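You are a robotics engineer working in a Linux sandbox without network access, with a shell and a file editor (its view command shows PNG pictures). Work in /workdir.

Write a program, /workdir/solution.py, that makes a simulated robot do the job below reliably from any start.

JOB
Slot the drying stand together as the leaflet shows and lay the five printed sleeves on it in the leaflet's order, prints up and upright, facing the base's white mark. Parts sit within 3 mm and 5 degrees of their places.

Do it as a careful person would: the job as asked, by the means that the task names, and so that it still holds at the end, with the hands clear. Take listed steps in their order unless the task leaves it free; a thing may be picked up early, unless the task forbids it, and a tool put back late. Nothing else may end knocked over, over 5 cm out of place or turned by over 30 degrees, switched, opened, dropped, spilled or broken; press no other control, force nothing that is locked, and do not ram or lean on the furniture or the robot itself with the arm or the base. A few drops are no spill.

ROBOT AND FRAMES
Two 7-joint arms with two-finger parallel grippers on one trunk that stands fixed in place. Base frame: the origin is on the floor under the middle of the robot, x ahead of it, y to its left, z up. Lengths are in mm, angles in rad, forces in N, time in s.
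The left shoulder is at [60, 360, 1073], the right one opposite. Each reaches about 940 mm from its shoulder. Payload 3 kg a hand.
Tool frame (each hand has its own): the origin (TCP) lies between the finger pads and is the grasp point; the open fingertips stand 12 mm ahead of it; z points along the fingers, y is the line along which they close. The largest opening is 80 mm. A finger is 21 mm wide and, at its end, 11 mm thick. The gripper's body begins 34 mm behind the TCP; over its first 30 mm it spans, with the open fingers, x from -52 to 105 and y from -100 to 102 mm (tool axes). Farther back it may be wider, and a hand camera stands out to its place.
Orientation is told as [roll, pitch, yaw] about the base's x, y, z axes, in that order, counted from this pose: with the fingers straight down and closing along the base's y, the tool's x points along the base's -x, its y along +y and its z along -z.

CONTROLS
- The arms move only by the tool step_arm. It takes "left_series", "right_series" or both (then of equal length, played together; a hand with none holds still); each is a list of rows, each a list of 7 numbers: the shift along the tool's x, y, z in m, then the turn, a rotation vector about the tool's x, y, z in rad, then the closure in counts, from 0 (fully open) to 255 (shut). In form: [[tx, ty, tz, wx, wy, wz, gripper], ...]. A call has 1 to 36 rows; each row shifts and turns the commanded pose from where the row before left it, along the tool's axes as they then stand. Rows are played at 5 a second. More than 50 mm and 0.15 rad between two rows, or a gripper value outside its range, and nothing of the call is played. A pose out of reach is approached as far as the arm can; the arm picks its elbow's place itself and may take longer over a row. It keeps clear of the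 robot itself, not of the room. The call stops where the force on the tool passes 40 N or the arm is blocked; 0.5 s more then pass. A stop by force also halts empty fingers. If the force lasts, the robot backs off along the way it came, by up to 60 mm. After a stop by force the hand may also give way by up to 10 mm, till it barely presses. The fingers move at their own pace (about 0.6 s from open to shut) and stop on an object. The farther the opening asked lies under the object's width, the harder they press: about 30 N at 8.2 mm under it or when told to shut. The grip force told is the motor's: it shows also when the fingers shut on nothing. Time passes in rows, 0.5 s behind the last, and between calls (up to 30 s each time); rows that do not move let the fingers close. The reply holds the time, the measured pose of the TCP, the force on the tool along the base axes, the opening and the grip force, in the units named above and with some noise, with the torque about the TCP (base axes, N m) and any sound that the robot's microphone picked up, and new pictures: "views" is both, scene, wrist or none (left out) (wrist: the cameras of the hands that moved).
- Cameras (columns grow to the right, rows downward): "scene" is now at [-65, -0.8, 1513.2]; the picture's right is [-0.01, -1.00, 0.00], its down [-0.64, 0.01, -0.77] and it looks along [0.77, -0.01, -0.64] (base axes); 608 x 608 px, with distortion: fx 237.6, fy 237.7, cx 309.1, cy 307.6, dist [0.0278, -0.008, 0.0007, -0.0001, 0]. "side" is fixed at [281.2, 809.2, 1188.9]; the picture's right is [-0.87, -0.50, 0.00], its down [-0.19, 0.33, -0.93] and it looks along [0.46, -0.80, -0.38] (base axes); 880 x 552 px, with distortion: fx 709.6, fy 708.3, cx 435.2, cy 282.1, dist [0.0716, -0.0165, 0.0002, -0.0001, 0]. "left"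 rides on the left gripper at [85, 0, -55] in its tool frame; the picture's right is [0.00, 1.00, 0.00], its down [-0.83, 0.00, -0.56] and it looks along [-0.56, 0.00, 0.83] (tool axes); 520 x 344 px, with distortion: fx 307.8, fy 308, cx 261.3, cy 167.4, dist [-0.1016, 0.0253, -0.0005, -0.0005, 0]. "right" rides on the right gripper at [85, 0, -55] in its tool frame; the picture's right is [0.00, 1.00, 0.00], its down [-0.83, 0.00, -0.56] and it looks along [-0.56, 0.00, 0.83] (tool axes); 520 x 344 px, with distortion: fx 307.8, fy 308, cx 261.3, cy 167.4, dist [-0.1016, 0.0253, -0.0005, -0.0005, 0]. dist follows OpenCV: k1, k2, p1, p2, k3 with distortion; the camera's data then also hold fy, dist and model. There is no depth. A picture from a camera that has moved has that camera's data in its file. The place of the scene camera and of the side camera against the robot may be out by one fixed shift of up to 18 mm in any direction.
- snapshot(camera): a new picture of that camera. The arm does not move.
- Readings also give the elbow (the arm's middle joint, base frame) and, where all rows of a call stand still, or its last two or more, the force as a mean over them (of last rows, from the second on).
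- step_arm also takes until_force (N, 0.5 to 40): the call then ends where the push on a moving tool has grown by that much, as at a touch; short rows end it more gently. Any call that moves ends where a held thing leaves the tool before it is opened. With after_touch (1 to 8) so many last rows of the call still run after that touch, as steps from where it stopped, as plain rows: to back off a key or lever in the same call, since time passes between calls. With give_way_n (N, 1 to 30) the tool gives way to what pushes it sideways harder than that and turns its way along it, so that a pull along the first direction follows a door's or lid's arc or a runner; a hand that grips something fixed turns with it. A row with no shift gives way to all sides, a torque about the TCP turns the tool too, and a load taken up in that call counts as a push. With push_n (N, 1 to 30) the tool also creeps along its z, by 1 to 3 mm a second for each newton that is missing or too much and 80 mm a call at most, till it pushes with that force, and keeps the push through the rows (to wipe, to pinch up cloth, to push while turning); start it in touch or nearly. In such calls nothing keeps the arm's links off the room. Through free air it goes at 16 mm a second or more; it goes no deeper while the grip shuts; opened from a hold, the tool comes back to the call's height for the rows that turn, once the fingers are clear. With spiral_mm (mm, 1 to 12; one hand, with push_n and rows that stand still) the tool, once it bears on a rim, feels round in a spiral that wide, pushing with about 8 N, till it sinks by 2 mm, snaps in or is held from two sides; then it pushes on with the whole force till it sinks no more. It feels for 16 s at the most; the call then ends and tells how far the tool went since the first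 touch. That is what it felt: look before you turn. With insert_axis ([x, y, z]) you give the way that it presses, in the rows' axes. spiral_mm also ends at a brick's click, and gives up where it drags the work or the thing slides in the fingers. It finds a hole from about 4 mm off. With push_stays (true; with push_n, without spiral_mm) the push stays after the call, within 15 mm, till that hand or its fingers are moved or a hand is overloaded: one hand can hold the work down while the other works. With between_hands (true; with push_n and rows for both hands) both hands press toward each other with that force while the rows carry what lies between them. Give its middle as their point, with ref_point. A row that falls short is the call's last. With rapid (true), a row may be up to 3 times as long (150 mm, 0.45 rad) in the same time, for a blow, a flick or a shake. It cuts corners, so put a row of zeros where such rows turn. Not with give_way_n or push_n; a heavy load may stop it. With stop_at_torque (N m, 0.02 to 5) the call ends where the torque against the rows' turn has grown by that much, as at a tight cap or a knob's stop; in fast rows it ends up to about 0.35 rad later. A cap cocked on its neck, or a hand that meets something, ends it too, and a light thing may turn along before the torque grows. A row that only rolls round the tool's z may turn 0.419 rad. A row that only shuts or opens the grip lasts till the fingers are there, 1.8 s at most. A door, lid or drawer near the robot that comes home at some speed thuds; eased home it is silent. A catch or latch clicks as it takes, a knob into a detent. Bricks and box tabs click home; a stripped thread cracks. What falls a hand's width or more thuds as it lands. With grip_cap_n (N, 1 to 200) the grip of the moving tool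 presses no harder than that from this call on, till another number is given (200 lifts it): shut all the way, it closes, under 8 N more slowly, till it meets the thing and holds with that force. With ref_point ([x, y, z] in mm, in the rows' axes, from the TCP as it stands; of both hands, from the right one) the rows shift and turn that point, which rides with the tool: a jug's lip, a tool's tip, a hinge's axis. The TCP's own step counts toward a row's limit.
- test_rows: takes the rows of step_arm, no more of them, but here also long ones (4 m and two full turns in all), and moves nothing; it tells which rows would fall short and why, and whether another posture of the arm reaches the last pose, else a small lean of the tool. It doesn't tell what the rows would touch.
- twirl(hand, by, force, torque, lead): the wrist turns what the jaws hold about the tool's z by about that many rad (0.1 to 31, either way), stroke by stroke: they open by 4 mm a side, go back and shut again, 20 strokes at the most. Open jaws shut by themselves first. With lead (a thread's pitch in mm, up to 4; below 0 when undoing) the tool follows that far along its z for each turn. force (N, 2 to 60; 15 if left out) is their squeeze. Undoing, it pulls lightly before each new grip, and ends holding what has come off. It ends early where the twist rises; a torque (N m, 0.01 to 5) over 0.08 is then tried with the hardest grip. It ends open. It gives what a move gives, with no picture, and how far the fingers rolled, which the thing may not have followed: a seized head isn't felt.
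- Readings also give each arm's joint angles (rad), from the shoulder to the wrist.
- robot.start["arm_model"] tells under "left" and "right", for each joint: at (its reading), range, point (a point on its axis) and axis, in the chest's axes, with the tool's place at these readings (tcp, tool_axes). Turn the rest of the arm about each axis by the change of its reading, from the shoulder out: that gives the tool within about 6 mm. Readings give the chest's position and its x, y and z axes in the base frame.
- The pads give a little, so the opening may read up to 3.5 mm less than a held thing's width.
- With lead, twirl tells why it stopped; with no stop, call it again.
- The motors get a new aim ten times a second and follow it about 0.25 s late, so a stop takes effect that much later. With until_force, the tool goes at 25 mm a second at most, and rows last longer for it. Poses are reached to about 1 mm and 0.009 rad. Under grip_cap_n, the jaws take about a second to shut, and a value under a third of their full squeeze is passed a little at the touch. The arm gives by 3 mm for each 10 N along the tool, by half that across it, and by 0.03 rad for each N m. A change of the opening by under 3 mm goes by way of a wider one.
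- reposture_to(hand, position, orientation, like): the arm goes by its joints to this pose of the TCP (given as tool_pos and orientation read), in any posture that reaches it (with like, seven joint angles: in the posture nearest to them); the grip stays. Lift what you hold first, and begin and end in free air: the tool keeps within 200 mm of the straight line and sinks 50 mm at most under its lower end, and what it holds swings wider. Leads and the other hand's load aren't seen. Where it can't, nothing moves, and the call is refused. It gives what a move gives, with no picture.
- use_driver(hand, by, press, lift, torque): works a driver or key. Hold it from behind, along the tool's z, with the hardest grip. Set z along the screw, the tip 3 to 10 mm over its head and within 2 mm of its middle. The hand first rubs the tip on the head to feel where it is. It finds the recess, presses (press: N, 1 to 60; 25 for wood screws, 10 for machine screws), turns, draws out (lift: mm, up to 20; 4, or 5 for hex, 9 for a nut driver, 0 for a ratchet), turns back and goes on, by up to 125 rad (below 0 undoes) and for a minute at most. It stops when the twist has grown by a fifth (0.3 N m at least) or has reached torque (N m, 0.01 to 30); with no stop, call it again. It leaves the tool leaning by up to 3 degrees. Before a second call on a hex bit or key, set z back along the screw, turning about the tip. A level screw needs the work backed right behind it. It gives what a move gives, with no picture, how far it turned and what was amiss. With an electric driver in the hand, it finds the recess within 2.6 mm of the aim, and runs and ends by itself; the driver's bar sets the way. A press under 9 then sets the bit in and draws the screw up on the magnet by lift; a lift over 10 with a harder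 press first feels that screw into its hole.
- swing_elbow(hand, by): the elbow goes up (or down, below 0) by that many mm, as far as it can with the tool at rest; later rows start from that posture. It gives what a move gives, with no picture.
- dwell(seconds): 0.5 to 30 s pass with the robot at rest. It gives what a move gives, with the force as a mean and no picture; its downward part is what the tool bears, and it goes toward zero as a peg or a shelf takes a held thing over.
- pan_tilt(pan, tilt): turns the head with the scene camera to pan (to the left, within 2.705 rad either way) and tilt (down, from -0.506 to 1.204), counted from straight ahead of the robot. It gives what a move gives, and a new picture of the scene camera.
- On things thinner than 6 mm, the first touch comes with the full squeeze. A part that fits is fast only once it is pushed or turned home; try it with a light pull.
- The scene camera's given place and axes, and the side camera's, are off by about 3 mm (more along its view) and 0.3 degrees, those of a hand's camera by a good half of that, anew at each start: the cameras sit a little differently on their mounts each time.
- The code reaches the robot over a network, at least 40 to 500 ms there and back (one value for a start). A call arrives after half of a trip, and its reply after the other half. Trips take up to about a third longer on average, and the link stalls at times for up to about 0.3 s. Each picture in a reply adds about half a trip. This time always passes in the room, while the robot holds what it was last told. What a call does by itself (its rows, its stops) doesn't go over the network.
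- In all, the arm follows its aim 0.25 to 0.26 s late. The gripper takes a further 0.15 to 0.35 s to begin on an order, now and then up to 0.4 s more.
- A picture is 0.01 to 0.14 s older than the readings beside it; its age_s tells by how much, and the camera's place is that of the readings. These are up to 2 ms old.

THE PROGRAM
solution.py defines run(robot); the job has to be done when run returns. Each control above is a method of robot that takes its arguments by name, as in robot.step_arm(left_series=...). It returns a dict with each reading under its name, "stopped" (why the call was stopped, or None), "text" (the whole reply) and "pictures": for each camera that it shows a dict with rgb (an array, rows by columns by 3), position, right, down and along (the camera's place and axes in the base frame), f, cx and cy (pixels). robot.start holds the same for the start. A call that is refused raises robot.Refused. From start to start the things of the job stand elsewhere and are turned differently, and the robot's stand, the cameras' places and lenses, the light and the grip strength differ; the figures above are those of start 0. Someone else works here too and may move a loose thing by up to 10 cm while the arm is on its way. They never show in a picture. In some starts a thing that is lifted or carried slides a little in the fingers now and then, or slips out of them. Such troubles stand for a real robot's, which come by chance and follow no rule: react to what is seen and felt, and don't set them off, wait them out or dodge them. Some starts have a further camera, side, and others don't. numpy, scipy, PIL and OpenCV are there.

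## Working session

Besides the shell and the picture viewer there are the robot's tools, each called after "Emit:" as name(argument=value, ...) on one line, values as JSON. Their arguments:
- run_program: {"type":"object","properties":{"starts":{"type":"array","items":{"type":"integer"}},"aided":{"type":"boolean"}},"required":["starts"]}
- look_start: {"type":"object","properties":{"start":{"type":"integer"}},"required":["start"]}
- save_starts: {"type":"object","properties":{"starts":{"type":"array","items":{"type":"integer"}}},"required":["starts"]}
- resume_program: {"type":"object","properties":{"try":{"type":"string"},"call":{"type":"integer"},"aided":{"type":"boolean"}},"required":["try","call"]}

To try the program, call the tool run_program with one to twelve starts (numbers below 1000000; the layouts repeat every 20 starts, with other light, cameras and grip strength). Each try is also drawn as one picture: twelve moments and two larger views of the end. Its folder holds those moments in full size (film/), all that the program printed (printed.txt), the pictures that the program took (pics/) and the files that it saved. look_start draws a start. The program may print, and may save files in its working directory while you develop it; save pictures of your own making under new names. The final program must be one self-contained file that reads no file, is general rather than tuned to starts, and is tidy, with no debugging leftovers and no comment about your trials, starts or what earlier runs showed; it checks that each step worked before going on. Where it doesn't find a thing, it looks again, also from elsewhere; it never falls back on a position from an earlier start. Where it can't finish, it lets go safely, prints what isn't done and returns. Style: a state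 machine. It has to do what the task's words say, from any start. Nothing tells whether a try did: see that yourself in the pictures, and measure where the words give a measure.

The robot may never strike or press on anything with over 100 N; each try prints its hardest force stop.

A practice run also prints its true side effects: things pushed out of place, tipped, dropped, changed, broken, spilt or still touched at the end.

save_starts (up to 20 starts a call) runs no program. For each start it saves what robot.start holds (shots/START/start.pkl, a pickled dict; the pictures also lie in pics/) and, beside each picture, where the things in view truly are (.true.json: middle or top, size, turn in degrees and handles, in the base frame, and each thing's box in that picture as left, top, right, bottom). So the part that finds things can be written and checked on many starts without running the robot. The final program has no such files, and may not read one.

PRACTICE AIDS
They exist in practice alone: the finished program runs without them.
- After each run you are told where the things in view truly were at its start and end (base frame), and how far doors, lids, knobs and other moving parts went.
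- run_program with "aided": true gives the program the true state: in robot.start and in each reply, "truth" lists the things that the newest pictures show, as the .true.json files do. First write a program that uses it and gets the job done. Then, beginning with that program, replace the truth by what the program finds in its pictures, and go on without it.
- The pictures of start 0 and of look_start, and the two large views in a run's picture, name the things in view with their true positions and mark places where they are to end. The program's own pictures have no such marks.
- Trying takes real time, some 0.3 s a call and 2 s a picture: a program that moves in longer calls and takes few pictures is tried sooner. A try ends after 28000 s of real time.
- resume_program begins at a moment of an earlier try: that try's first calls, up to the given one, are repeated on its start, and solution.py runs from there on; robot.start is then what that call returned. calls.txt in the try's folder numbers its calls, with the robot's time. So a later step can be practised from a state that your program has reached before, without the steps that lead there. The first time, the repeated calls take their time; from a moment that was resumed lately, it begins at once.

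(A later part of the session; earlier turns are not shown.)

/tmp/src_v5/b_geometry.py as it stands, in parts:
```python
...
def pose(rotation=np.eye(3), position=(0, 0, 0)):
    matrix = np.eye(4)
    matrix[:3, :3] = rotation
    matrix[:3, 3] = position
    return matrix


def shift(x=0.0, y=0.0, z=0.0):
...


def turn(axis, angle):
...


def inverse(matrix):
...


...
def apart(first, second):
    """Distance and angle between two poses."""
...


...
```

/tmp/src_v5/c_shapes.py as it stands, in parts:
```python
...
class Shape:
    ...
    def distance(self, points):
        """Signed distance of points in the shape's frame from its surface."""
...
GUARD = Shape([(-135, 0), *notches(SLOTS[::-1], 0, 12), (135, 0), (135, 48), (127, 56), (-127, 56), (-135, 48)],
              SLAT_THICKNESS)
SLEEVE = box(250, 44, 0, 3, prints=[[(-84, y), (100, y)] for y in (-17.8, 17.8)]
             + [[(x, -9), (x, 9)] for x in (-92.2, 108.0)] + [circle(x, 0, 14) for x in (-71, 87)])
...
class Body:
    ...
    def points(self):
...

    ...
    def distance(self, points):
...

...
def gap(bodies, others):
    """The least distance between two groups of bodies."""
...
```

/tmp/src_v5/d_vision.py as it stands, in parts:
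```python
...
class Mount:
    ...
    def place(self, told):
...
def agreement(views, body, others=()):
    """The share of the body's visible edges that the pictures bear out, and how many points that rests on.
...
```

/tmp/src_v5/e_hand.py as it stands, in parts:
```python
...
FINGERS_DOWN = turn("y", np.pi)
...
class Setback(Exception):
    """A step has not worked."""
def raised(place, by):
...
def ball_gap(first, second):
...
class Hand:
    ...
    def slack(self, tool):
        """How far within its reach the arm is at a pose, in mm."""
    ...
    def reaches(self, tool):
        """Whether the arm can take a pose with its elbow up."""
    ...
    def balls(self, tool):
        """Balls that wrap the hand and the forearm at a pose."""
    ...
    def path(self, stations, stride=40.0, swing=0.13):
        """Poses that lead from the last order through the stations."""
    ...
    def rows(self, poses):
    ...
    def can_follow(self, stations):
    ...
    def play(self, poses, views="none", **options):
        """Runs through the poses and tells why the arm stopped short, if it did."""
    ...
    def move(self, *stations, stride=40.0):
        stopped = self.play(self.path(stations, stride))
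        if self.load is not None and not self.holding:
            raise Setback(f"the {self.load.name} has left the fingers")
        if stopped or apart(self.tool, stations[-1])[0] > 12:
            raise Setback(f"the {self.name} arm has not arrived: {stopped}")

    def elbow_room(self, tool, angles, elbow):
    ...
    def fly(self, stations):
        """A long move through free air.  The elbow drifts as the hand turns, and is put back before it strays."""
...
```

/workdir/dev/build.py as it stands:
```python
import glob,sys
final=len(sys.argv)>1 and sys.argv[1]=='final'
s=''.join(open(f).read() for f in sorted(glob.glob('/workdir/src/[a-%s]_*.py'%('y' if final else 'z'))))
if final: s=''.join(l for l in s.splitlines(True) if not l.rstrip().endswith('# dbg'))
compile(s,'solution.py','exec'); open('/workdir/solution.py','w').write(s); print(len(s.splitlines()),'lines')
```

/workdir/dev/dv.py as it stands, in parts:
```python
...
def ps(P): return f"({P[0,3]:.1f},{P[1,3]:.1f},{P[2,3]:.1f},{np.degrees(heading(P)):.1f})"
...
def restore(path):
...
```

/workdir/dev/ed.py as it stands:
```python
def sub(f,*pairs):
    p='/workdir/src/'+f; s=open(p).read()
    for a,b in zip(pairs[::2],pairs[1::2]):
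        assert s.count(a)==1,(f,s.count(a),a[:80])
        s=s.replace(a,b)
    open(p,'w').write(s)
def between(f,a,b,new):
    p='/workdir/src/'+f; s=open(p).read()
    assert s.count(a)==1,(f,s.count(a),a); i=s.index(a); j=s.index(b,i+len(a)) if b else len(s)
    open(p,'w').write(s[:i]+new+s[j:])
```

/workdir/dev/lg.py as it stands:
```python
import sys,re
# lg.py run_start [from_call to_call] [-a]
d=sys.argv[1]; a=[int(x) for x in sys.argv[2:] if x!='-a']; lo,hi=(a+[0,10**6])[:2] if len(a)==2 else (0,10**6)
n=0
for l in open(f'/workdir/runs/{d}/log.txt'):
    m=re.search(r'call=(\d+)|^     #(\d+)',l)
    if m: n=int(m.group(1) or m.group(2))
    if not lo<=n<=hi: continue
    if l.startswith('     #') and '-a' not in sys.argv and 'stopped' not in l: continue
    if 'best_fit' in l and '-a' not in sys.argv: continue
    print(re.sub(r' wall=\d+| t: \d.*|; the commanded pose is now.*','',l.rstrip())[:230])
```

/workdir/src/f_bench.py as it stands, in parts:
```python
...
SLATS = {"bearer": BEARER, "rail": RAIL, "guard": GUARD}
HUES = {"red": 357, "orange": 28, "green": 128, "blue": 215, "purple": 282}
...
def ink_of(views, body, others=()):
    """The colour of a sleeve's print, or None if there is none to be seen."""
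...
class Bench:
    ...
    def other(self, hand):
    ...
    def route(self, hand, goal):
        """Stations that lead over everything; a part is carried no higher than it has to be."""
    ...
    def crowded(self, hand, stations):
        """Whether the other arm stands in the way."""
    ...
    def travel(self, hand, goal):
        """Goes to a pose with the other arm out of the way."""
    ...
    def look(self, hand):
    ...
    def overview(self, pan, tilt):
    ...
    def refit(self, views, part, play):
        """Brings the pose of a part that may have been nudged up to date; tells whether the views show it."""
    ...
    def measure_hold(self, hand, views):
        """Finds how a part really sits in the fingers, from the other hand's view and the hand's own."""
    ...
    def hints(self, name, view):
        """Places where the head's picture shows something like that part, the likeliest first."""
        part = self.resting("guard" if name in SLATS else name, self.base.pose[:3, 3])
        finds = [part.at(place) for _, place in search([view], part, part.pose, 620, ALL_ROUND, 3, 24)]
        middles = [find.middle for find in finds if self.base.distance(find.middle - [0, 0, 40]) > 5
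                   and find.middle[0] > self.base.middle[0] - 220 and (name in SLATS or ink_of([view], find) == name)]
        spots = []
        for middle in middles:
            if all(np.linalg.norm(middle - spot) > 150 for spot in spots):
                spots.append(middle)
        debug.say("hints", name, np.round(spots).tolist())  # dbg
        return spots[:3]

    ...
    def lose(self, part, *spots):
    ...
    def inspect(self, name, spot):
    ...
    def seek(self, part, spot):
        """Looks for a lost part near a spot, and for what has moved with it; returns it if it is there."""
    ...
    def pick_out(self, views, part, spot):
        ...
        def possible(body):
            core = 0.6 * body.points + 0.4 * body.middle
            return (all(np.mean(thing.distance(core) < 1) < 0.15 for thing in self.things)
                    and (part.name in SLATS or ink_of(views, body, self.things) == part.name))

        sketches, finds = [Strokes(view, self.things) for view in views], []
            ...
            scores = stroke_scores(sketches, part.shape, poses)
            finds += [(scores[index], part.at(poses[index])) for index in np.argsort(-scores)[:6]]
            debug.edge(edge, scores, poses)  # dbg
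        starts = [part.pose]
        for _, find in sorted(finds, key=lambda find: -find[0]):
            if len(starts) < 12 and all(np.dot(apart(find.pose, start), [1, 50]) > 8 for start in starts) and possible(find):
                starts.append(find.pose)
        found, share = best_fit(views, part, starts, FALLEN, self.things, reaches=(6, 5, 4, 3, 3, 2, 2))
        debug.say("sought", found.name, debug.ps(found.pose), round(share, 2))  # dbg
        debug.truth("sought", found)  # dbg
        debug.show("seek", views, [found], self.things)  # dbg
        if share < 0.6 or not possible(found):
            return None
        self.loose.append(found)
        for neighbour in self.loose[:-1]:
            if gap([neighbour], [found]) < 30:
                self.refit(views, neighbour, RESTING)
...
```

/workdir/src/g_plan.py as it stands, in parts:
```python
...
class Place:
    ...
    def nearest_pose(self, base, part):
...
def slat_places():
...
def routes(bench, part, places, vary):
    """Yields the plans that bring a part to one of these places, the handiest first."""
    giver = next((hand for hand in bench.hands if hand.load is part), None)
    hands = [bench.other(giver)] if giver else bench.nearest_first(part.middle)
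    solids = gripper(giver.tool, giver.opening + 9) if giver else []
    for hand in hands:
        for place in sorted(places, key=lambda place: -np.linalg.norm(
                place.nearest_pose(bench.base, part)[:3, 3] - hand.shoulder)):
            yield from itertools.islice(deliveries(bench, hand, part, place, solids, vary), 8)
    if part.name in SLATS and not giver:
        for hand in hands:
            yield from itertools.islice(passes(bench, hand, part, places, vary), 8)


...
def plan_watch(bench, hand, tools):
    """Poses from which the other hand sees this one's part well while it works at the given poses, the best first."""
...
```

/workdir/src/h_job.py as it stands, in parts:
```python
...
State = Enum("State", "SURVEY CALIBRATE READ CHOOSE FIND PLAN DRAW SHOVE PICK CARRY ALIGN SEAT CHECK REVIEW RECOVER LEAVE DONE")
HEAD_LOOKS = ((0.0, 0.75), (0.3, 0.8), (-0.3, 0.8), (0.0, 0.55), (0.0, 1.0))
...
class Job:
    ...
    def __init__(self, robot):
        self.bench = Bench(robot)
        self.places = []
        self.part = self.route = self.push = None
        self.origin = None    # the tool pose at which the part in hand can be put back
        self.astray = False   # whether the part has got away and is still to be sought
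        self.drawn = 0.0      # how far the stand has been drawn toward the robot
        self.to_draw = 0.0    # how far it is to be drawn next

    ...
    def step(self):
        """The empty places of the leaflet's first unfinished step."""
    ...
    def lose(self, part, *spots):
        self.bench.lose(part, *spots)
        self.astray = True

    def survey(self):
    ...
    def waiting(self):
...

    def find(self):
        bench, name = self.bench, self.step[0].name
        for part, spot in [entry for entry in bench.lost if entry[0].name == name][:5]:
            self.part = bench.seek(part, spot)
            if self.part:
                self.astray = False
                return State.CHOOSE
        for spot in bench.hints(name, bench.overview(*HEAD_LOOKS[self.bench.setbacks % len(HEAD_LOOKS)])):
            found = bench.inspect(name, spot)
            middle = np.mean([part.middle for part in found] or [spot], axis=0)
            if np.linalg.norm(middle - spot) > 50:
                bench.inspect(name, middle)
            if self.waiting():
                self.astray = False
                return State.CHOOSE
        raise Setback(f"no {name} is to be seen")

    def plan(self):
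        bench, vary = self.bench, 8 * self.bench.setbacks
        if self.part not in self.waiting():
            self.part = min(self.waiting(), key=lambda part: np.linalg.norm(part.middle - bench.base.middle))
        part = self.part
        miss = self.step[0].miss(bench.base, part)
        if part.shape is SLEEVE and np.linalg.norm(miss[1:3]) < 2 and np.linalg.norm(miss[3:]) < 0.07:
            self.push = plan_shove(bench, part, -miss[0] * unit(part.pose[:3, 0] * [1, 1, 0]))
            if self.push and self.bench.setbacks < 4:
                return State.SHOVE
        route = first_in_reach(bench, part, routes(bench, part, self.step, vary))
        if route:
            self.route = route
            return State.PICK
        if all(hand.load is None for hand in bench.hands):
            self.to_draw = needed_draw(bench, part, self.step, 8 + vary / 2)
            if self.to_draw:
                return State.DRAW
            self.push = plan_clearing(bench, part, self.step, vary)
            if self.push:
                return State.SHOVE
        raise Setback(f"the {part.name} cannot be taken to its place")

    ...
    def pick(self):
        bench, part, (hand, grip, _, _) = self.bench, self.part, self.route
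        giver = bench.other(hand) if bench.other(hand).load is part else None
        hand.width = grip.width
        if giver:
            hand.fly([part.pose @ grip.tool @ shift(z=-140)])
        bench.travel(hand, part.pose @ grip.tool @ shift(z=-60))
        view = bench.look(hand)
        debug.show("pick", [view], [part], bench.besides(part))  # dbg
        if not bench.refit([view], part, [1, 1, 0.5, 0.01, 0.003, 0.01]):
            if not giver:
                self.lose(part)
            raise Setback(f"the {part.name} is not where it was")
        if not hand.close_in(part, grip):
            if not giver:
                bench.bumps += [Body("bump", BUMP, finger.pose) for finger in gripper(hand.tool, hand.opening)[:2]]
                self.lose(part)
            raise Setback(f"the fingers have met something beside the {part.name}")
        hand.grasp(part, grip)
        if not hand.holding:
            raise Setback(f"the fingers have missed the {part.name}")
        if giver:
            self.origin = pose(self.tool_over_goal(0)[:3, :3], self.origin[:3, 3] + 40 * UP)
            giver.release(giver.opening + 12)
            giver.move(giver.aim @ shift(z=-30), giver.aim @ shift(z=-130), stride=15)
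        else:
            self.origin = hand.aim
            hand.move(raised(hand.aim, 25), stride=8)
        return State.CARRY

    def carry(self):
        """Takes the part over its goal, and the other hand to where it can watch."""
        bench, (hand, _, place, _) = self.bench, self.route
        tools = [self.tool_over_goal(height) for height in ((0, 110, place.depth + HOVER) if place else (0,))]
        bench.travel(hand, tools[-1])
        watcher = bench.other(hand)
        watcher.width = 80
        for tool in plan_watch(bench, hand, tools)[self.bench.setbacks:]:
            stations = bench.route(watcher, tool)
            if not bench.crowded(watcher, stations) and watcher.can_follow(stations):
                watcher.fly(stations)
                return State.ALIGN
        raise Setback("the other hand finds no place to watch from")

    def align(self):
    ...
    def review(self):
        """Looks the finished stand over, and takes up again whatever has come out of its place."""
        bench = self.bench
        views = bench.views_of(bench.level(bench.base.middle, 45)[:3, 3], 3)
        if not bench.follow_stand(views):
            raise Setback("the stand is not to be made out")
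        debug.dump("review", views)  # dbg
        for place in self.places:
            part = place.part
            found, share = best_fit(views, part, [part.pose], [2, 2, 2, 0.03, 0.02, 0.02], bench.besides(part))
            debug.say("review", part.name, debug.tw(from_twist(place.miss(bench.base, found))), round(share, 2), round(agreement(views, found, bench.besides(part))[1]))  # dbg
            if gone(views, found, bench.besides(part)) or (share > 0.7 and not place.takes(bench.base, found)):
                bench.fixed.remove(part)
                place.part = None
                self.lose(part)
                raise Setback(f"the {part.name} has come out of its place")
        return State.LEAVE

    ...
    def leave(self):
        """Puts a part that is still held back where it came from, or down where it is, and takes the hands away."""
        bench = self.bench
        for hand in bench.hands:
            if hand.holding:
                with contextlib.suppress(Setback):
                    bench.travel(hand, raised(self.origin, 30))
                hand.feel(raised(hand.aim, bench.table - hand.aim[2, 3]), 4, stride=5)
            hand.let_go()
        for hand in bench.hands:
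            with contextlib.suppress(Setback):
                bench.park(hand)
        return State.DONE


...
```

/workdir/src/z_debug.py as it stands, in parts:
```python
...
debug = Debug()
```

```bash
cd /workdir && python3 dev/lg.py 023_start112 2>/dev/null | awk '/PLAN guard/{p=1} p' | cut -c1-220 | grep -v "^CHOOSE" | head -90
```

```text
PLAN guard call=183 t=295.7
   plan guard left  grip [ 0.  0. 46.] [[1.0, -0.0, -0.0], [-0.0, 0.0, -1.0]] 15 slack [241, 165]
PICK guard call=185 t=299.5
   refit guard [-0.29 -0.04 0.19|0.01 0.02 -0.02] 0.93
     ELBOW left [259.9, 411.2, 1323.7]
   SETBACK the guard has left the fingers
RECOVER guard call=192 t=311.0
FIND guard call=195 t=314.9
   stand (590.6,154.0,766.9|-90.3,0.0) 0.82
   sought guard (580.0,528.7,748.5|-1.6,0.4) 0.78
   refit guard [-0.11 0.30 1.00|0.02 0.15 -0.05] 0.81
   gone []
PLAN guard call=208 t=329.3
   plan guard left  grip [ 0.  0. 46.] [[-1.0, 0.0, -0.0], [0.0, 0.0, -1.0]] 15 slack [242, 165]
PICK guard call=209 t=329.3
   refit guard [0.05 -0.09 0.01|0.03 0.00 -0.03] 0.93
CARRY guard call=217 t=354.7
ALIGN guard call=221 t=363.4
   held guard moved [-0.26 0.19 0.48|0.53 -0.03 0.00] 0.88 [[0.92, 211.04], [1.0, 42.0]]
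   stand (590.8,153.8,766.9|-90.2,0.0) 0.77
SEAT guard call=223 t=365.7
   over [0.05 -0.81 31.14|-0.04 0.08 -0.02]
     #226 left n=12 to [590.1  21.1 817.7] err [ 0.4 -0.5  3.6] [ 0.01 -0.14 -0.08] F[-0.3, -1.3, 0.0] open 8.6 g26.0 {'until_force': 8} stopped in row 12 (left hand): the force on the tool changed by as much as was aske
   down [0.53 -0.46 1.14|0.01 -0.14 -0.08]
CHECK guard call=228 t=375.4
   stand (590.6,153.8,766.9|-90.1,0.0) 0.82
   check guard [0.69 -0.24 -0.31|0.30 0.01 -0.09] 0.94
PLAN guard call=231 t=378.2
   plan guard left  grip [ 0.  0. 46.] [[1.0, -0.0, -0.0], [-0.0, 0.0, -1.0]] 15 slack [231, 228]
PICK guard call=233 t=381.2
   refit guard [-0.21 -0.05 0.02|0.02 0.01 -0.00] 0.93
     ELBOW left [261.9, 425.4, 1324.6]
CARRY guard call=241 t=394.6
     #242 left n=11 to [590.3 286.8 878.4] err [ -5.3 193.6  26.5] [ 0.51 -0.46 -1.09] F[1.0, -2.3, 1.0] open 0.0 g20.0  stopped in row 7 (left hand): the held thing left the tool
   SETBACK the guard has left the fingers
RECOVER guard call=242 t=396.5
FIND guard call=245 t=400.5
   stand (590.5,154.1,766.9|-90.3,0.0) 0.82
   sought guard (581.2,569.1,763.6|-1.7,90.3) 0.87
   gone []
PLAN guard call=258 t=414.6
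   plan guard left pass grip [48.   4.5 28. ] [[-1.0, -0.0, -0.0], [0.0, -1.0, -0.0]] 65 slack [191, 214]
PICK guard call=259 t=414.6
   refit guard [0.28 0.30 -0.10|0.14 -0.01 -0.00] 0.9
     #264 left n=6 to [628.6 539.8 768.2] err [-0.7  0.6  3. ] [-0.2  -0.06  0.08] F[-0.9, 0.7, -0.3] open 64.9 g0.1 {'until_force': 5} stopped in row 6 (left hand): the force on the tool changed by as much as was asked;
CARRY guard call=266 t=439.2
ALIGN guard call=269 t=447.2
   held guard moved [-0.24 -2.57 -0.12|-0.18 -0.01 2.83] 0.82 [[0.87, 184.43], [0.79, 53.2]]
PLAN guard call=271 t=449.5
   plan guard right  grip [-75.   0.  46.] [[1.0, -0.0, -0.0], [-0.0, 0.0, -1.0]] 15 slack [199, 3]
PICK guard call=273 t=454.9
     swing [ 172.7 -368.3 1377.9] [129.7, -309.3, 1386.4] [ 0.967  0.014 -0.333  2.25   1.087  0.618 -3.299] [-0.33 -0.    0.33  0.    0.01 -0.   -0.  ] 466.9
   refit guard [-0.00 -2.45 -0.00|-0.01 -0.00 0.06] 0.15
   SETBACK the guard is not where it was
RECOVER guard call=280 t=469.8
CARRY guard call=285 t=481.4
ALIGN guard call=288 t=486.2
   held guard moved [0.18 -6.73 0.43|0.01 -0.08 4.63] 0.87 [[0.88, 203.11], [1.0, 51.76]]
PLAN guard call=290 t=487.7
   plan guard right  grip [-45.   0.  46.] [[-0.97, 0.0, -0.24], [0.24, 0.0, -0.97]] 15 slack [220, 12]
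PICK guard call=292 t=493.6
   refit guard [-0.14 -0.03 -0.16|0.01 0.01 0.07] 0.81
CARRY guard call=301 t=509.7
   SETBACK the right arm has not arrived: None
RECOVER guard call=303 t=516.0
CARRY guard call=305 t=519.2
   SETBACK the other hand finds no place to watch from
RECOVER guard call=306 t=520.7
CARRY guard call=308 t=524.9
   SETBACK the other hand finds no place to watch from
RECOVER guard call=309 t=525.8
CARRY guard call=311 t=529.5
   SETBACK the other hand finds no place to watch from
RECOVER guard call=312 t=530.4
CARRY guard call=314 t=533.9
   SETBACK the other hand finds no place to watch from
RECOVER guard call=315 t=535.0
CARRY guard call=317 t=538.3
   SETBACK the other hand finds no place to watch from
RECOVER guard call=318 t=539.3
CARRY guard call=320 t=542.3
   SETBACK the other hand finds no place to watch from
RECOVER guard call=321 t=543.2
CARRY guard call=323 t=546.7
   SETBACK the other hand finds no place to watch from
RECOVER guard call=324 t=547.8
CARRY guard call=326 t=551.0
   SETBACK the other hand finds no place to watch from
RECOVER guard call=327 t=552.0
CARRY guard call=329 t=555.6
```

```bash
cd /workdir && python3 dev/lg.py 023_start112 258 340 -a 2>/dev/null | cut -c1-250 | grep -v "best_fit" | awk 'NR<75 || /LEAVE/{print} /LEAVE/{p=1} p' | head -100
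```

```text
     #258 left n=1 to [ 571.1  543.2 1066.4] err [ 0.5 -0.8 -0.3] [0.1  0.03 0.18] F[-0.5, -0.1, 0.0] open 79.7 g0.0
   stand (590.5,154.1,766.9|-90.3,0.0) 0.82
   sought guard (581.2,569.1,763.6|-1.7,90.3) 0.87
   gone []
CHOOSE guard call=258 t=414.6
PLAN guard call=258 t=414.6
   plan guard left pass grip [48.   4.5 28. ] [[-1.0, -0.0, -0.0], [0.0, -1.0, -0.0]] 65 slack [191, 214]
PICK guard call=259 t=414.6
     #260 left n=10 to [628.3 539.3 828. ] err [ 1.3 -0.1  0.9] [ 0.06 -0.06  0.06] F[-0.9, 0.5, -0.8] open 64.9 g0.0
     #261 left n=1 to [629.6 539.2 828.9] err [-0.1 -0.   0.2] [ 0. -0. -0.] F[-0.4, -0.1, -0.8] open 64.9 g0.1
   refit guard [0.28 0.30 -0.10|0.14 -0.01 -0.00] 0.9
     #262 left n=9 to [628.6 539.6 784.2] err [ 0.2  0.3 -1. ] [-0.09 -0.06  0.08] F[0.8, 0.1, -0.7] open 64.9 g0.2 {'until_force': 5}
     #263 left n=1 to [628.6 539.6 784.2] err [-0.   0.4  0.2] [-0.09 -0.06  0.08] F[0.1, -0.5, 0.2] open 64.9 g0.1
     #264 left n=6 to [628.6 539.8 768.2] err [-0.7  0.6  3. ] [-0.2  -0.06  0.08] F[-0.9, 0.7, -0.3] open 64.9 g0.1 {'until_force': 5} stopped in row 6 (left hand): the force on the tool changed by as much as was asked; the comma
     #265 left n=3 to [627.9 540.4 771.2] err [ 0.1 -0.3 -0.1] [ 0. -0. -0.] F[0.7, -1.3, 0.2] open 55.3 g22.2
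     #266 left n=4 to [627.9 540.4 796.2] err [ 0.6 -0.5 -0.6] [ 0.11 -0.    0.  ] F[0.6, 0.3, -1.2] open 55.3 g21.8
CARRY guard call=266 t=439.2
     #267 left n=13 to [637.9 159.3 947.1] err [-0.2 -0.2 -0.9] [ 0.42  0.11 -0.  ] F[-0.2, -0.1, -0.1] open 55.3 g21.3
     #269 right n=15 to [ 559.3   37.6 1083.6] err [ 1.8 -1.1 -0.8] [-0.21  0.17 -0.13] F[-0.5, -0.3, 0.0] open 79.7 g0.2
ALIGN guard call=269 t=447.2
     #270 right n=1 to [ 561.1   36.5 1082.8] err [ 0.3 -0.5 -0.4] [ 0.08 -0.13 -0.16] F[-0.4, -0.5, -0.7] open 79.7 g0.1
     #271 left n=1 to [637.7 159.1 946.2] err [ 0.2 -1.1 -0.4] [ 0.06 -0.   -0.  ] F[-0.1, -0.4, -0.5] open 55.3 g21.8
   held guard moved [-0.24 -2.57 -0.12|-0.18 -0.01 2.83] 0.82 [[0.87, 184.43], [0.79, 53.2]]
PLAN guard call=271 t=449.5
     #272 right n=15 to [ 320. -380. 1080.] err [-0.5  0.2 -0.6] [ 0.29 -0.29 -0.11] F[0.0, -0.2, -0.5] open 79.7 g0.0
   plan guard right  grip [-75.   0.  46.] [[1.0, -0.0, -0.0], [-0.0, 0.0, -1.0]] 15 slack [199, 3]
PICK guard call=273 t=454.9
     #274 right n=15 to [ 406.  -196.2 1065.3] err [ 0.4  0.7 -0.2] [-0.42  0.17 -0.05] F[-1.1, 0.3, -0.1] open 15.0 g0.0
     #275 right n=15 to [ 492.5  -12.7 1051.2] err [-0.1 -0.7 -0.3] [ 0.64 -0.    0.26] F[0.5, 0.1, 1.2] open 15.0 g0.0
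     #276 right n=3 to [ 509.8   24.  1048.3] err [ 0.1 -0.   0.5] [-0.49  0.11 -0.19] F[-0.4, -0.8, 0.3] open 15.0 g0.0
     swing [ 172.7 -368.3 1377.9] [129.7, -309.3, 1386.4] [ 0.967  0.014 -0.333  2.25   1.087  0.618 -3.299] [-0.33 -0.    0.33  0.    0.01 -0.   -0.  ] 466.9
     #278 right n=2 to [ 515.5   36.3 1047.4] err [-0.1 -0.2  0.4] [ 0.11  0.02 -0.34] F[0.0, -0.1, 0.4] open 15.0 g0.0
     #279 right n=3 to [515.4  93.1 991.1] err [-0.6  0.3  0.3] [0.11 0.02 0.12] F[0.4, -0.1, 0.7] open 15.0 g0.0
     #280 right n=1 to [514.8  93.4 991.4] err [-0.2 -0.2 -0.2] [ 0. -0.  0.] F[-0.2, 0.6, -0.2] open 15.0 g0.1
   refit guard [-0.00 -2.45 -0.00|-0.01 -0.00 0.06] 0.15
   SETBACK the guard is not where it was
RECOVER guard call=280 t=469.8
     #281 right n=3 to [514.8  93.4 991.4] err [-0.1 -0.3 -0.1] [ 0. -0.  0.] F[0.1, 0.2, -0.5] open 21.1 g0.1
     #282 right n=4 to [ 514.9   68.5 1016. ] err [-0.7  0.1  0. ] [ 0. -0. -0.] F[0.6, 0.5, -0.1] open 21.1 g0.1
     #283 right n=15 to [ 428.7 -129.3 1044.2] err [ 1.1  0.  -0.5] [ 0.32  0.1  -0.25] F[-0.3, 0.4, -0.7] open 21.1 g0.0
     #284 right n=15 to [ 342.9 -327.2 1072.5] err [ 0.  -0.6 -0.2] [-0.21  0.08 -0.02] F[-0.6, -0.6, -0.6] open 21.1 g0.0
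     #285 right n=4 to [ 320. -380. 1080.] err [-1.3  0.2  1.2] [ 0.06 -0.17  0.  ] F[-0.6, 0.1, 0.7] open 21.1 g0.1
CARRY guard call=285 t=481.4
     #286 left n=1 to [637.9 158.  945.8] err [-0.  -1.2 -0.3] [ 0.06  0.   -0.  ] F[0.2, 0.7, -1.5] open 55.3 g21.7
     #288 right n=13 to [ 505.    65.9 1080.4] err [-1.8  0.9 -1.2] [-0.33  0.18  0.22] F[0.2, 0.4, 0.7] open 79.7 g0.0
ALIGN guard call=288 t=486.2
     #289 right n=1 to [ 503.2   66.8 1079.2] err [ 1.2 -0.2 -0.7] [ 0.24 -0.09 -0.01] F[0.6, 0.7, -0.3] open 79.7 g0.1
     #290 left n=1 to [637.9 158.  945.8] err [ 0.1 -1.1 -0.6] [ 0.06  0.   -0.  ] F[-0.6, -0.1, -1.4] open 55.3 g22.0
   held guard moved [0.18 -6.73 0.43|0.01 -0.08 4.63] 0.87 [[0.88, 203.11], [1.0, 51.76]]
PLAN guard call=290 t=487.7
     #291 right n=13 to [ 320. -380. 1080.] err [ 0.8  0.4 -2.7] [ 0.69 -0.29  0.  ] F[-0.1, 0.0, 0.0] open 79.7 g0.0
   plan guard right  grip [-45.   0.  46.] [[-0.97, 0.0, -0.24], [0.24, 0.0, -0.97]] 15 slack [220, 12]
PICK guard call=292 t=493.6
     #293 right n=12 to [ 512.6   28.5 1034.5] err [-0.3 -0.1 -3.7] [-0.73  0.17 -0.37] F[-0.1, 0.1, 0.0] open 14.8 g0.0
     #294 right n=2 to [531.8  85.4 981.8] err [ 1.  -0.1  0.3] [0.16 0.09 0.1 ] F[-1.4, 0.0, 0.5] open 14.8 g0.1
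     #295 right n=1 to [532.8  85.3 982.1] err [ 0.4 -0.   0. ] [ 0.1  -0.12  0.03] F[0.2, -0.1, -0.1] open 14.8 g0.0
   refit guard [-0.14 -0.03 -0.16|0.01 0.01 0.07] 0.81
     #296 right n=7 to [539.8 109.7 959.2] err [-0.4  0.5  0.4] [0.14 0.02 0.04] F[-0.9, 0.0, -0.3] open 14.8 g0.0 {'until_force': 5}
     #297 right n=1 to [539.8 109.7 959.2] err [-0.2  0.1 -0.5] [0.14 0.02 0.04] F[-0.5, 0.2, -0.3] open 14.8 g0.0
     #298 right n=9 to [546.1 128.2 942. ] err [ 0.3 -0.   0.5] [0.25 0.01 0.07] F[1.4, -0.1, -0.6] open 14.8 g0.0 {'until_force': 5}
     #299 right n=3 to [546.2 128.2 942.2] err [ 0.2 -0.2  0.3] [ 0.03  0.01 -0.1 ] F[0.1, -0.4, 0.0] open 8.7 g25.9
     #300 left n=3 to [637.9 158.  945.8] err [-0.  -1.4 -1. ] [-0.   -0.11  0.  ] F[0.4, 0.0, -0.8] open 67.3 g0.1
     #301 left n=10 to [ 638.1  249.1 1038.5] err [ 0.3 -0.7 -1.2] [-0.   -0.11  0.  ] F[0.3, -0.1, 0.1] open 67.3 g0.1
CARRY guard call=301 t=509.7
     #302 left n=9 to [ 320.  380. 1080.] err [0.6 0.3 1.5] [ 0.   -0.11  0.23] F[0.4, -1.5, 0.3] open 67.3 g0.0
     #303 right n=8 to [546.5 287.3 879.4] err [  0.4 -11.5  36.2] [ 3.11 -0.34  0.79] F[0.9, 0.8, 0.8] open 8.7 g26.4
   SETBACK the right arm has not arrived: None
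RECOVER guard call=303 t=516.0
     #304 left n=3 to [ 320.6  380.3 1081.5] err [ 0.  -0.2  0. ] [-0.    0.29 -0.  ] F[0.1, 0.4, 0.2] open 73.5 g0.1
     #305 right n=3 to [546.9 275.8 945.6] err [-1.1 -0.2 -0.2] [0.06 0.11 0.01] F[-0.3, -0.4, -1.4] open 8.7 g26.1
CARRY guard call=305 t=519.2
     #306 right n=3 to [546.5 287.3 879.4] err [-0.7  0.6  1.1] [ 0.28 -0.1  -0.15] F[0.1, 1.2, -0.3] open 8.7 g25.9
   SETBACK the other hand finds no place to watch from
RECOVER guard call=306 t=520.7
LEAVE guard call=330 t=556.6
LEAVE guard call=330 t=556.6
     #331 left n=3 to [ 320.6  380.3 1081.5] err [ 0.  -0.2  0. ] [-0.    0.29 -0.  ] F[-0.8, -0.5, 0.1] open 80.0 g0.1
     #332 right n=10 to [627.9 540.4 841.2] err [ -75.2 -235.4   63.8] [ 0.17 -0.1   0.05] F[-1.6, 0.1, -1.7] open 8.6 g26.3
     #333 right n=34 to [552.7 305.  739.9] err [-1.6  1.3 67.9] [0.11 0.06 0.03] F[0.1, -0.2, -0.3] open 8.6 g26.1 {'until_force': 4} stopped in row 22 (right hand): the force on the tool changed by as much as was asked; the comm
     #334 right n=3 to [551.1 306.3 807.8] err [0.2 0.  0.1] [ 0.    0.06 -0.11] F[-0.1, 0.3, 0.5] open 14.4 g0.0
     #335 right n=4 to [542.6 306.2 841.8] err [ 1.8 -0.4  1. ] [-0.   -0.06 -0.11] F[0.2, 0.1, 0.1] open 14.4 g0.0
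     #336 right n=4 to [531.9 269.9 935. ] err [ 11.   35.5 -30.3] [ 0.01 -0.71  0.05] F[-0.7, -0.6, 0.4] open 14.4 g0.1
```

View /workdir/runs/023_start112/film.png

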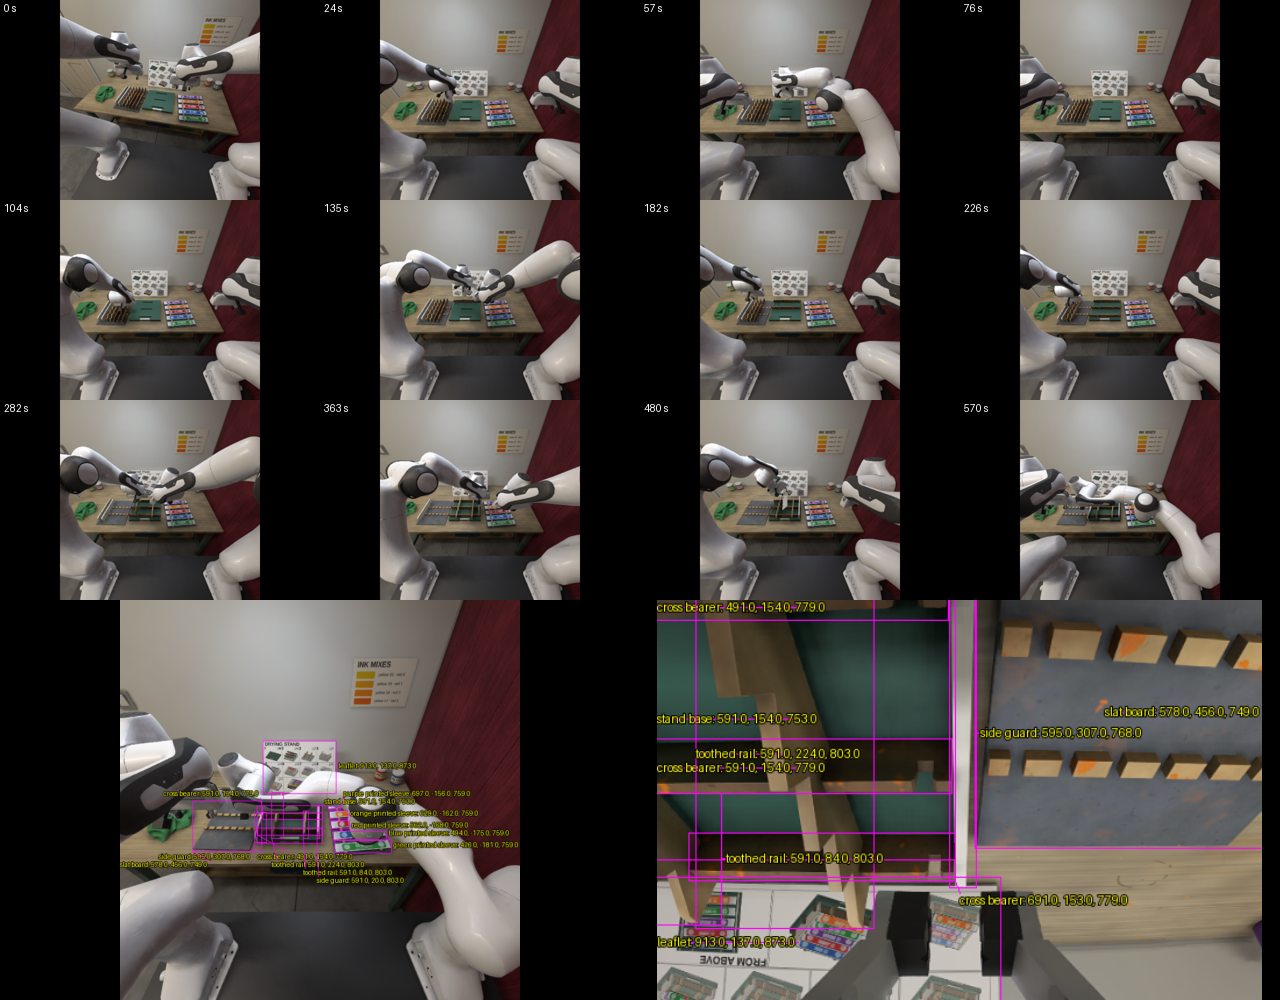

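```bash
cd /workdir && python3 dev/lg.py 023_start118 2>/dev/null | awk '/^REVIEW/{p=1} p' | cut -c1-200 | grep -v "^CHOOSE\|inspect \[\]\|gone \[\]" | head -24;  python3 dev/lg.py 023_start118 2>/dev/null | tail -12 | cut -c1-200; ls runs/023_start118 | grep review; grep -h "review bearer" runs/02[23]_start*/log.txt | awk '{print $(NF-1), $NF}' | sort -k2 -n | tr '\n' ';'
```

```text
REVIEW  call=423 t=750.9
     swing [ -20.4 -231.6 1363.8] [-5.0, -350.2, 1394.5] [ 0.082 -0.449  0.159  2.627  0.222  0.962 -0.377] [ 0.01 -0.   -0.01  0.   -0.   -0.   -0.  ] 758.2
   stand (573.9,59.3,767.1|88.3,0.0) 0.69
   review bearer [-0.11 0.03 0.11|-0.00 -0.02 -0.29] 0.59 17
   review bearer [-1.06 0.59 -0.04|-0.33 -0.26 -0.31] 0.5 32
   review bearer [-0.21 0.32 0.44|0.10 -0.08 -0.17] 0.4 171
   SETBACK the bearer has come out of its place
RECOVER bearer call=436 t=774.1
FIND bearer call=439 t=778.9
   stand (573.7,59.0,767.1|88.3,0.0) 0.68
   sought bearer (673.0,56.2,756.0|-92.2,0.7) 0.7
   hints bearer [[559.0, -187.0, 776.0], [559.0, -340.0, 776.0], [418.0, 335.0, 776.0], [418.0, -259.0, 776.0]]
   inspect [('guard', '(588.6,-190.2,747.7|0.5,3.0)', [0.36, 794.94]), ('guard', '(538.6,-138.5,749.1|-179.8,2.7)', [0.29, 794.52]), ('guard', '(599.4,-219.9,745.8|0.3,0.9)', [0.24, 825.42]), ('guard'
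   inspect [('guard', '(582.8,-190.2,747.5|0.4,3.1)', [0.37, 784.64]), ('guard', '(549.7,-139.3,749.0|0.4,2.2)', [0.22, 789.52]), ('guard', '(583.1,-220.0,745.8|0.4,0.7)', [0.3, 816.5])]
   inspect [('guard', '(617.0,-189.9,747.7|0.5,2.9)', [0.32, 754.67]), ('guard', '(559.3,-139.2,749.0|0.4,2.1)', [0.24, 781.08]), ('guard', '(599.1,-211.4,749.3|0.3,0.7)', [0.18, 727.25])]
   inspect [('guard', '(605.7,-211.2,750.3|0.5,2.5)', [0.24, 534.03]), ('guard', '(583.9,-377.3,745.8|0.5,2.0)', [0.32, 816.94]), ('guard', '(582.5,-233.7,746.6|0.3,4.8)', [0.24, 855.53]), ('guard', '
   inspect [('guard', '(581.1,-211.5,751.3|0.5,2.2)', [0.39, 589.02]), ('guard', '(612.4,-377.1,745.8|0.5,2.0)', [0.32, 776.76]), ('guard', '(594.7,-231.4,743.8|-1.1,4.9)', [0.2, 829.39]), ('guard', '
   inspect [('guard', '(590.6,-210.9,752.3|0.0,3.9)', [0.31, 498.76]), ('guard', '(600.7,-377.2,745.8|0.5,2.0)', [0.32, 794.02]), ('guard', '(580.6,-229.8,746.8|0.7,0.6)', [0.23, 815.58])]
     swing [ -77.8  394.5 1367.7] [-78.2, 334.7, 1370.6] [-0.115 -0.693  0.127  2.854  0.038  1.075 -0.443] [-0.02 -0.    0.02 -0.    0.02  0.   -0.02] 868.0
   inspect [('guard', '(427.8,347.9,746.8|89.9,3.1)', [0.29, 961.41]), ('guard', '(379.2,382.5,749.2|89.9,0.7)', [0.26, 824.59])]
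   inspect [('guard', '(427.6,363.0,746.8|89.8,2.9)', [0.27, 953.89]), ('guard', '(380.0,249.0,749.8|90.2,0.5)', [0.27, 762.35])]
   inspect [('guard', '(427.3,332.6,747.6|89.6,3.1)', [0.27, 962.34]), ('guard', '(379.4,262.8,749.7|90.2,0.4)', [0.27, 809.37])]
   SETBACK no bearer is to be seen
RECOVER bearer call=487 t=876.4
RECOVER bearer call=936 t=1783.9
CHOOSE bearer call=939 t=1792.0
FIND bearer call=939 t=1792.0
   stand (573.7,59.2,767.1|88.3,0.0) 0.6
   sought bearer (985.8,-10.7,794.8|1.0,91.4) 0.73
   gone []
CHOOSE bearer call=951 t=1806.1
PLAN bearer call=951 t=1806.1
SHOVE bearer call=953 t=1821.1
   shove right bearer [   1.9 -103.     0. ] (837.7,-7.3,856.4|-131.0,150.0) False
   SETBACK no shove has brought the bearer within the fingers' reach
LEAVE bearer call=961 t=1838.1
d0436_review.pkl
0.41 7;0.31 9;0.4 9;0.41 11;0.49 11;0.47 13;0.53 14;0.45 15;0.54 15;0.43 16;0.48 16;0.49 16;0.54 16;0.47 17;0.56 17;0.59 17;0.55 20;0.63 23;0.56 24;0.58 24;0.6 24;0.64 24;0.65 24;0.51 25;0.54 25;0.6 25;0.67 25;0.68 25;0.68 25;0.58 26;0.63 26;0.67 26;0.37 27;0.4 27;0.63 27;0.57 28;0.59 28;0.61 28;0.66 28;0.67 28;0.7 28;0.43 29;0.49 29;0.51 29;0.57 30;0.48 31;0.48 31;0.43 32;0.5 32;0.5 32;0.57 42;0.62 42;0.65 43;0.4 45;0.51 46;0.58 48;0.4 171;
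```

```bash
cd /workdir && cat > dev/t_watch.py <<'EOF'
import sys; sys.path.insert(0,'dev')
from dv import *
b,views,part,D=restore('runs/023_start112/d0290_align.pkl')
L,R=b.hands; L.load=None; R.load=part
goal=b.base.pose@slat_places()[-1].poses[0]
for g in [p.poses[0] for p in slat_places()[-2:]]: print(ps(b.base.pose@g))
tool0=shift(546.5,287.3,821.4)@turn('y',-0.244)@FINGERS_DOWN
for sgn in (1,-1):
    tool0=shift(546.5,287.3,821.4)@turn('y',sgn*0.244)@FINGERS_DOWN
    R.hold=inverse(tool0)@shift(591,287,775); tools=[raised(tool0,h) for h in (0,110,58)]
    L.aim=L.home
    W=plan_watch(b,R,tools); print(sgn,len(W),R.slack(tool0), ball_gap(L.balls(L.home),R.balls(tools[-1])))
    for t in W[:12]:
        st=b.route(L,t); print('  ',t[:3,3].round(), min(ball_gap(L.balls(x),R.balls(tools[-1])) for x in L.path(st,40,.25)).round())
EOF
python3 dev/t_watch.py; grep -n "test_rows" runs/023_start112/log.txt | head -5
```

```text
(591.2,287.1,774.9,-0.3)
(589.8,21.1,774.9,-0.3)
1 2 -46.85515691789442 119.9222605926563
   [ 459.  419. 1044.] 82.0
   [ 723.  419. 1044.] 11.0
-1 0 11.541573176437396 61.4173657255981
214:   test_rows right hand would fall short: row 2 (row 2: the arm would meet the other arm; short by 35.0 mm and 0.07 rad; no clear posture reaches the last pose from here; it does with the tool turned by [0.192, -0
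```

```bash
cd /workdir && python3 - <<'EOF'
import sys; sys.path.insert(0,'dev')
from ed import *
sub('e_hand.py','''        stopped = self.play(self.path(stations, stride))
        if self.load is not None and not self.holding:
''','''        stopped = self.play(self.path(stations, stride))
        if not stopped and 12 < apart(self.tool, stations[-1])[0] < 70:
            # An arm that is nearly stretched falls behind its rows.
            stopped = self.play(self.path(stations[-1:], 8))
        if self.load is not None and not self.holding:
''')
sub('g_plan.py','''    """Yields the plans that bring a part to one of these places, the handiest first."""
''','''    """Yields the plans that bring a part to one of these places; each hand leaves the other's best place for last."""
''','''                place.nearest_pose(bench.base, part)[:3, 3] - hand.shoulder)):''','''                place.nearest_pose(bench.base, part)[:3, 3] - bench.other(hand).shoulder)):''')
sub('f_bench.py','''        middles = [find.middle for find in finds if self.base.distance(find.middle - [0, 0, 40]) > 5
                   and find.middle[0] > self.base.middle[0] - 220 and (name in SLATS or ink_of([view], find) == name)]
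        spots = []
        for middle in middles:
            if all(np.linalg.norm(middle - spot) > 150 for spot in spots):
                spots.append(middle)
''','''        finds = [find for find in finds if self.base.distance(find.middle - [0, 0, 40]) > 5
                 and find.middle[0] > self.base.middle[0] - 220]
        if name in HUES:
            finds.sort(key=lambda find: {name: 0, None: 2}.get(ink_of([view], find), 1))
        spots = []
        for find in finds:
            if all(np.linalg.norm(find.middle - spot) > 150 for spot in spots):
                spots.append(find.middle)
''',
'''            core = 0.6 * body.points + 0.4 * body.middle
            return (all(np.mean(thing.distance(core) < 1) < 0.15 for thing in self.things)
                    and (part.name in SLATS or ink_of(views, body, self.things) == part.name))
''','''            core, parts = 0.6 * body.points + 0.4 * body.middle, self.fixed + self.loose
            return (np.mean(self.base.distance(core) < -3) < 0.05
                    and all(np.mean(thing.distance(core) < 1) < 0.15 for thing in parts + [self.leaflet])
                    and (body.points[:, 2].min() < self.table + 28 or gap([body], [self.base] + parts) < 8)
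                    and (part.name in SLATS or ink_of(views, body, self.things) == part.name))
''')
sub('h_job.py','''        self.astray = False   # whether the part has got away and is still to be sought
''','''        self.astray = None    # the part that has just got away and is still to be sought
''','''        self.astray = True
''','''        self.astray = part
''',
'''        for tool in plan_watch(bench, hand, tools)[self.bench.setbacks:]:
            stations = bench.route(watcher, tool)
            if not bench.crowded(watcher, stations) and watcher.can_follow(stations):
                watcher.fly(stations)
                return State.ALIGN
        raise Setback("the other hand finds no place to watch from")
''','''        options = plan_watch(bench, hand, tools)
        for tool in options[bench.setbacks:] + options[:bench.setbacks]:
            stations = bench.route(watcher, tool)
            if not bench.crowded(watcher, stations) and watcher.can_follow(stations):
                watcher.fly(stations)
                break
        return State.ALIGN
''',
'''        if not bench.refit([view], part, [1, 1, 0.5, 0.01, 0.003, 0.01]):
            if not giver:
                self.lose(part)
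            raise Setback(f"the {part.name} is not where it was")
''','''        if giver and not bench.measure_hold(giver, [view, bench.look(giver)]):
            raise Setback(f"the {part.name} is not to be made out in the fingers")
        if not giver and not bench.refit([view], part, [1, 1, 0.5, 0.01, 0.003, 0.01]):
            self.lose(part)
            raise Setback(f"the {part.name} is not where it was")
''',
'''        """Looks the finished stand over, and takes up again whatever has come out of its place."""
''','''        """Looks over the guards and the sleeves, which rest on all the other parts, and takes up what has come out."""
''',
'''        for place in self.places:
            part = place.part
''','''        for place in [place for place in self.places if place.shape in (GUARD, SLEEVE)]:
            part = place.part
''',
'''                with contextlib.suppress(Setback):
                    bench.travel(hand, raised(self.origin, 30))
''','''                with contextlib.suppress(Setback):
                    if hand.reaches(self.origin):
                        bench.travel(hand, raised(self.origin, 30))
''')
between('h_job.py','    def find(self):','    def plan(self):','''    def find(self):
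        """Seeks what has got away where it may have come to lie, then all over the bench."""
        bench, name, astray = self.bench, self.step[0].name, self.astray
        for part, spot in [entry for entry in bench.lost if entry[0] is astray or entry[0].name == name][:5]:
            self.part = bench.seek(part, spot)
            if self.part:
                break
        self.astray = None
        if self.waiting() or self.part is not None and self.part in bench.loose:
            return State.CHOOSE
        for spot in bench.hints(name, bench.overview(*HEAD_LOOKS[bench.setbacks % len(HEAD_LOOKS)])):
            found = bench.inspect(name, spot)
            middle = np.mean([part.middle for part in found] or [spot], axis=0)
            if np.linalg.norm(middle - spot) > 50:
                bench.inspect(name, middle)
            if self.waiting():
                return State.CHOOSE
        raise Setback(f"no {name} is to be seen")

''')
EOF
grep -n "astray" src/*.py
```

```text
src/h_job.py:16:        self.astray = None    # the part that has just got away and is still to be sought
src/h_job.py:50:        self.astray = part
src/h_job.py:87:        return State.PLAN if not self.astray and self.waiting() else State.FIND
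src/h_job.py:94:        bench, name, astray = self.bench, self.step[0].name, self.astray
src/h_job.py:95:        for part, spot in [entry for entry in bench.lost if entry[0] is astray or entry[0].name == name][:5]:
src/h_job.py:99:        self.astray = None
```

```bash
cd /workdir && python3 - <<'EOF'
import sys; sys.path.insert(0,'dev')
from ed import *
sub('h_job.py','''        if self.waiting() or self.part is not None and self.part in bench.loose:
''','''        if self.waiting():
''')
EOF
cat > dev/t_seek.py <<'EOF'
import sys,time; sys.path.insert(0,'dev')
from dv import *
np.set_printoptions(legacy='1.25')
for f in sys.argv[1:]:
    b,views,part,D=restore(f); t0=time.time()
    say=debug.say; out=[]; debug.say=lambda *a:out.append(a) if a[0]=='sought' else None
    debug.show=lambda *a:None
    r=b.pick_out(views,part,D['spot']); debug.say=say
    print(f[5:],*out[0][1:],'OK' if r else 'REJECTED')
EOF
ls runs/02[0-3]_*/d*_seek.pkl | wc -l; ls runs/02[0-3]_*/d*_seek.pkl | grep -v "022_start100\|023_start118" | xargs -P2 -n 30 python3 dev/t_seek.py | grep -v " 0.[789][0-9]* OK\| 1.0 OK"; python3 dev/t_seek.py $(ls runs/023_start118/d*_seek.pkl | sed -n '1p;$p')
```

```text
103
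Still running in the background as job /tmp/bash_jobs.1000/5e5126fd703d (pid 2956).
```

```bash
cat /tmp/bash_jobs.1000/5e5126fd703d/stdout /tmp/bash_jobs.1000/5e5126fd703d/stderr | cut -c1-150
```

```text
103
020_start47/d0212_seek.pkl rail (807.6,74.1,741.9|-84.8,74.7) 0.44 REJECTED
020_start47/d0319_seek.pkl blue (496.0,-364.3,758.4|-89.3,0.4) 0.99 REJECTED
021_start49/d0575_seek.pkl purple (659.8,-388.8,758.0|-92.3,0.7) 0.99 REJECTED
023_start118/d0452_seek.pkl bearer (673.0,56.2,756.0|-92.2,0.7) 0.7 OK
023_start118/d0951_seek.pkl bearer (985.8,-10.7,794.8|1.0,91.4) 0.73 OK
```

View /workdir/runs/023_start118/d0951_seek.jpg

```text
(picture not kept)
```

```bash
cd /workdir && python3 - <<'EOF'
import sys; sys.path.insert(0,'dev')
from ed import *
sub('f_bench.py','''                    and (part.name in SLATS or ink_of(views, body, self.things) == part.name))
''','''                    and (part.name in SLATS or ink_of(views, body, self.things) == part.name)
                    and agreement(views, body, self.things)[1] > 140)
''','''        debug.say("sought", found.name, debug.ps(found.pose), round(share, 2))  # dbg''','''        debug.say("sought", found.name, debug.ps(found.pose), round(share, 2), round(agreement(views, found, self.things)[1]))  # dbg''')
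EOF
ls runs/02[0-3]_*/d*_seek.pkl | grep -v "022_start100\|023_start118" | awk 'NR%3==0' | xargs -P2 -n 11 python3 dev/t_seek.py | awk '{print $5, $6}' | sort -n | tr '\n' ';'; python3 dev/t_seek.py $(ls runs/023_start118/d*_seek.pkl | sed -n '1p;$p')
```

```text
736 REJECTED;807 OK;913 OK;920 OK;954 OK;963 OK;979 OK;1088 OK;1137 OK;1140 OK;1148 OK;1184 OK;1188 OK;1188 OK;1209 OK;1229 OK;1236 OK;1239 OK;1244 OK;1264 OK;1264 OK;1265 OK;1265 OK;1265 OK;1273 OK;1323 OK;1324 OK;023_start118/d0452_seek.pkl bearer (673.0,56.2,756.0|-92.2,0.7) 0.7 103 REJECTED
023_start118/d0951_seek.pkl bearer (985.8,-10.7,794.8|1.0,91.4) 0.73 193 OK
```

```bash
cd /workdir && python3 - <<'EOF'
import sys; sys.path.insert(0,'dev')
from ed import *
sub('f_bench.py','self.things)[1] > 140)','self.things)[1] > 75 * len(views))')
EOF
python3 dev/build.py
```

```text
2026 lines
```

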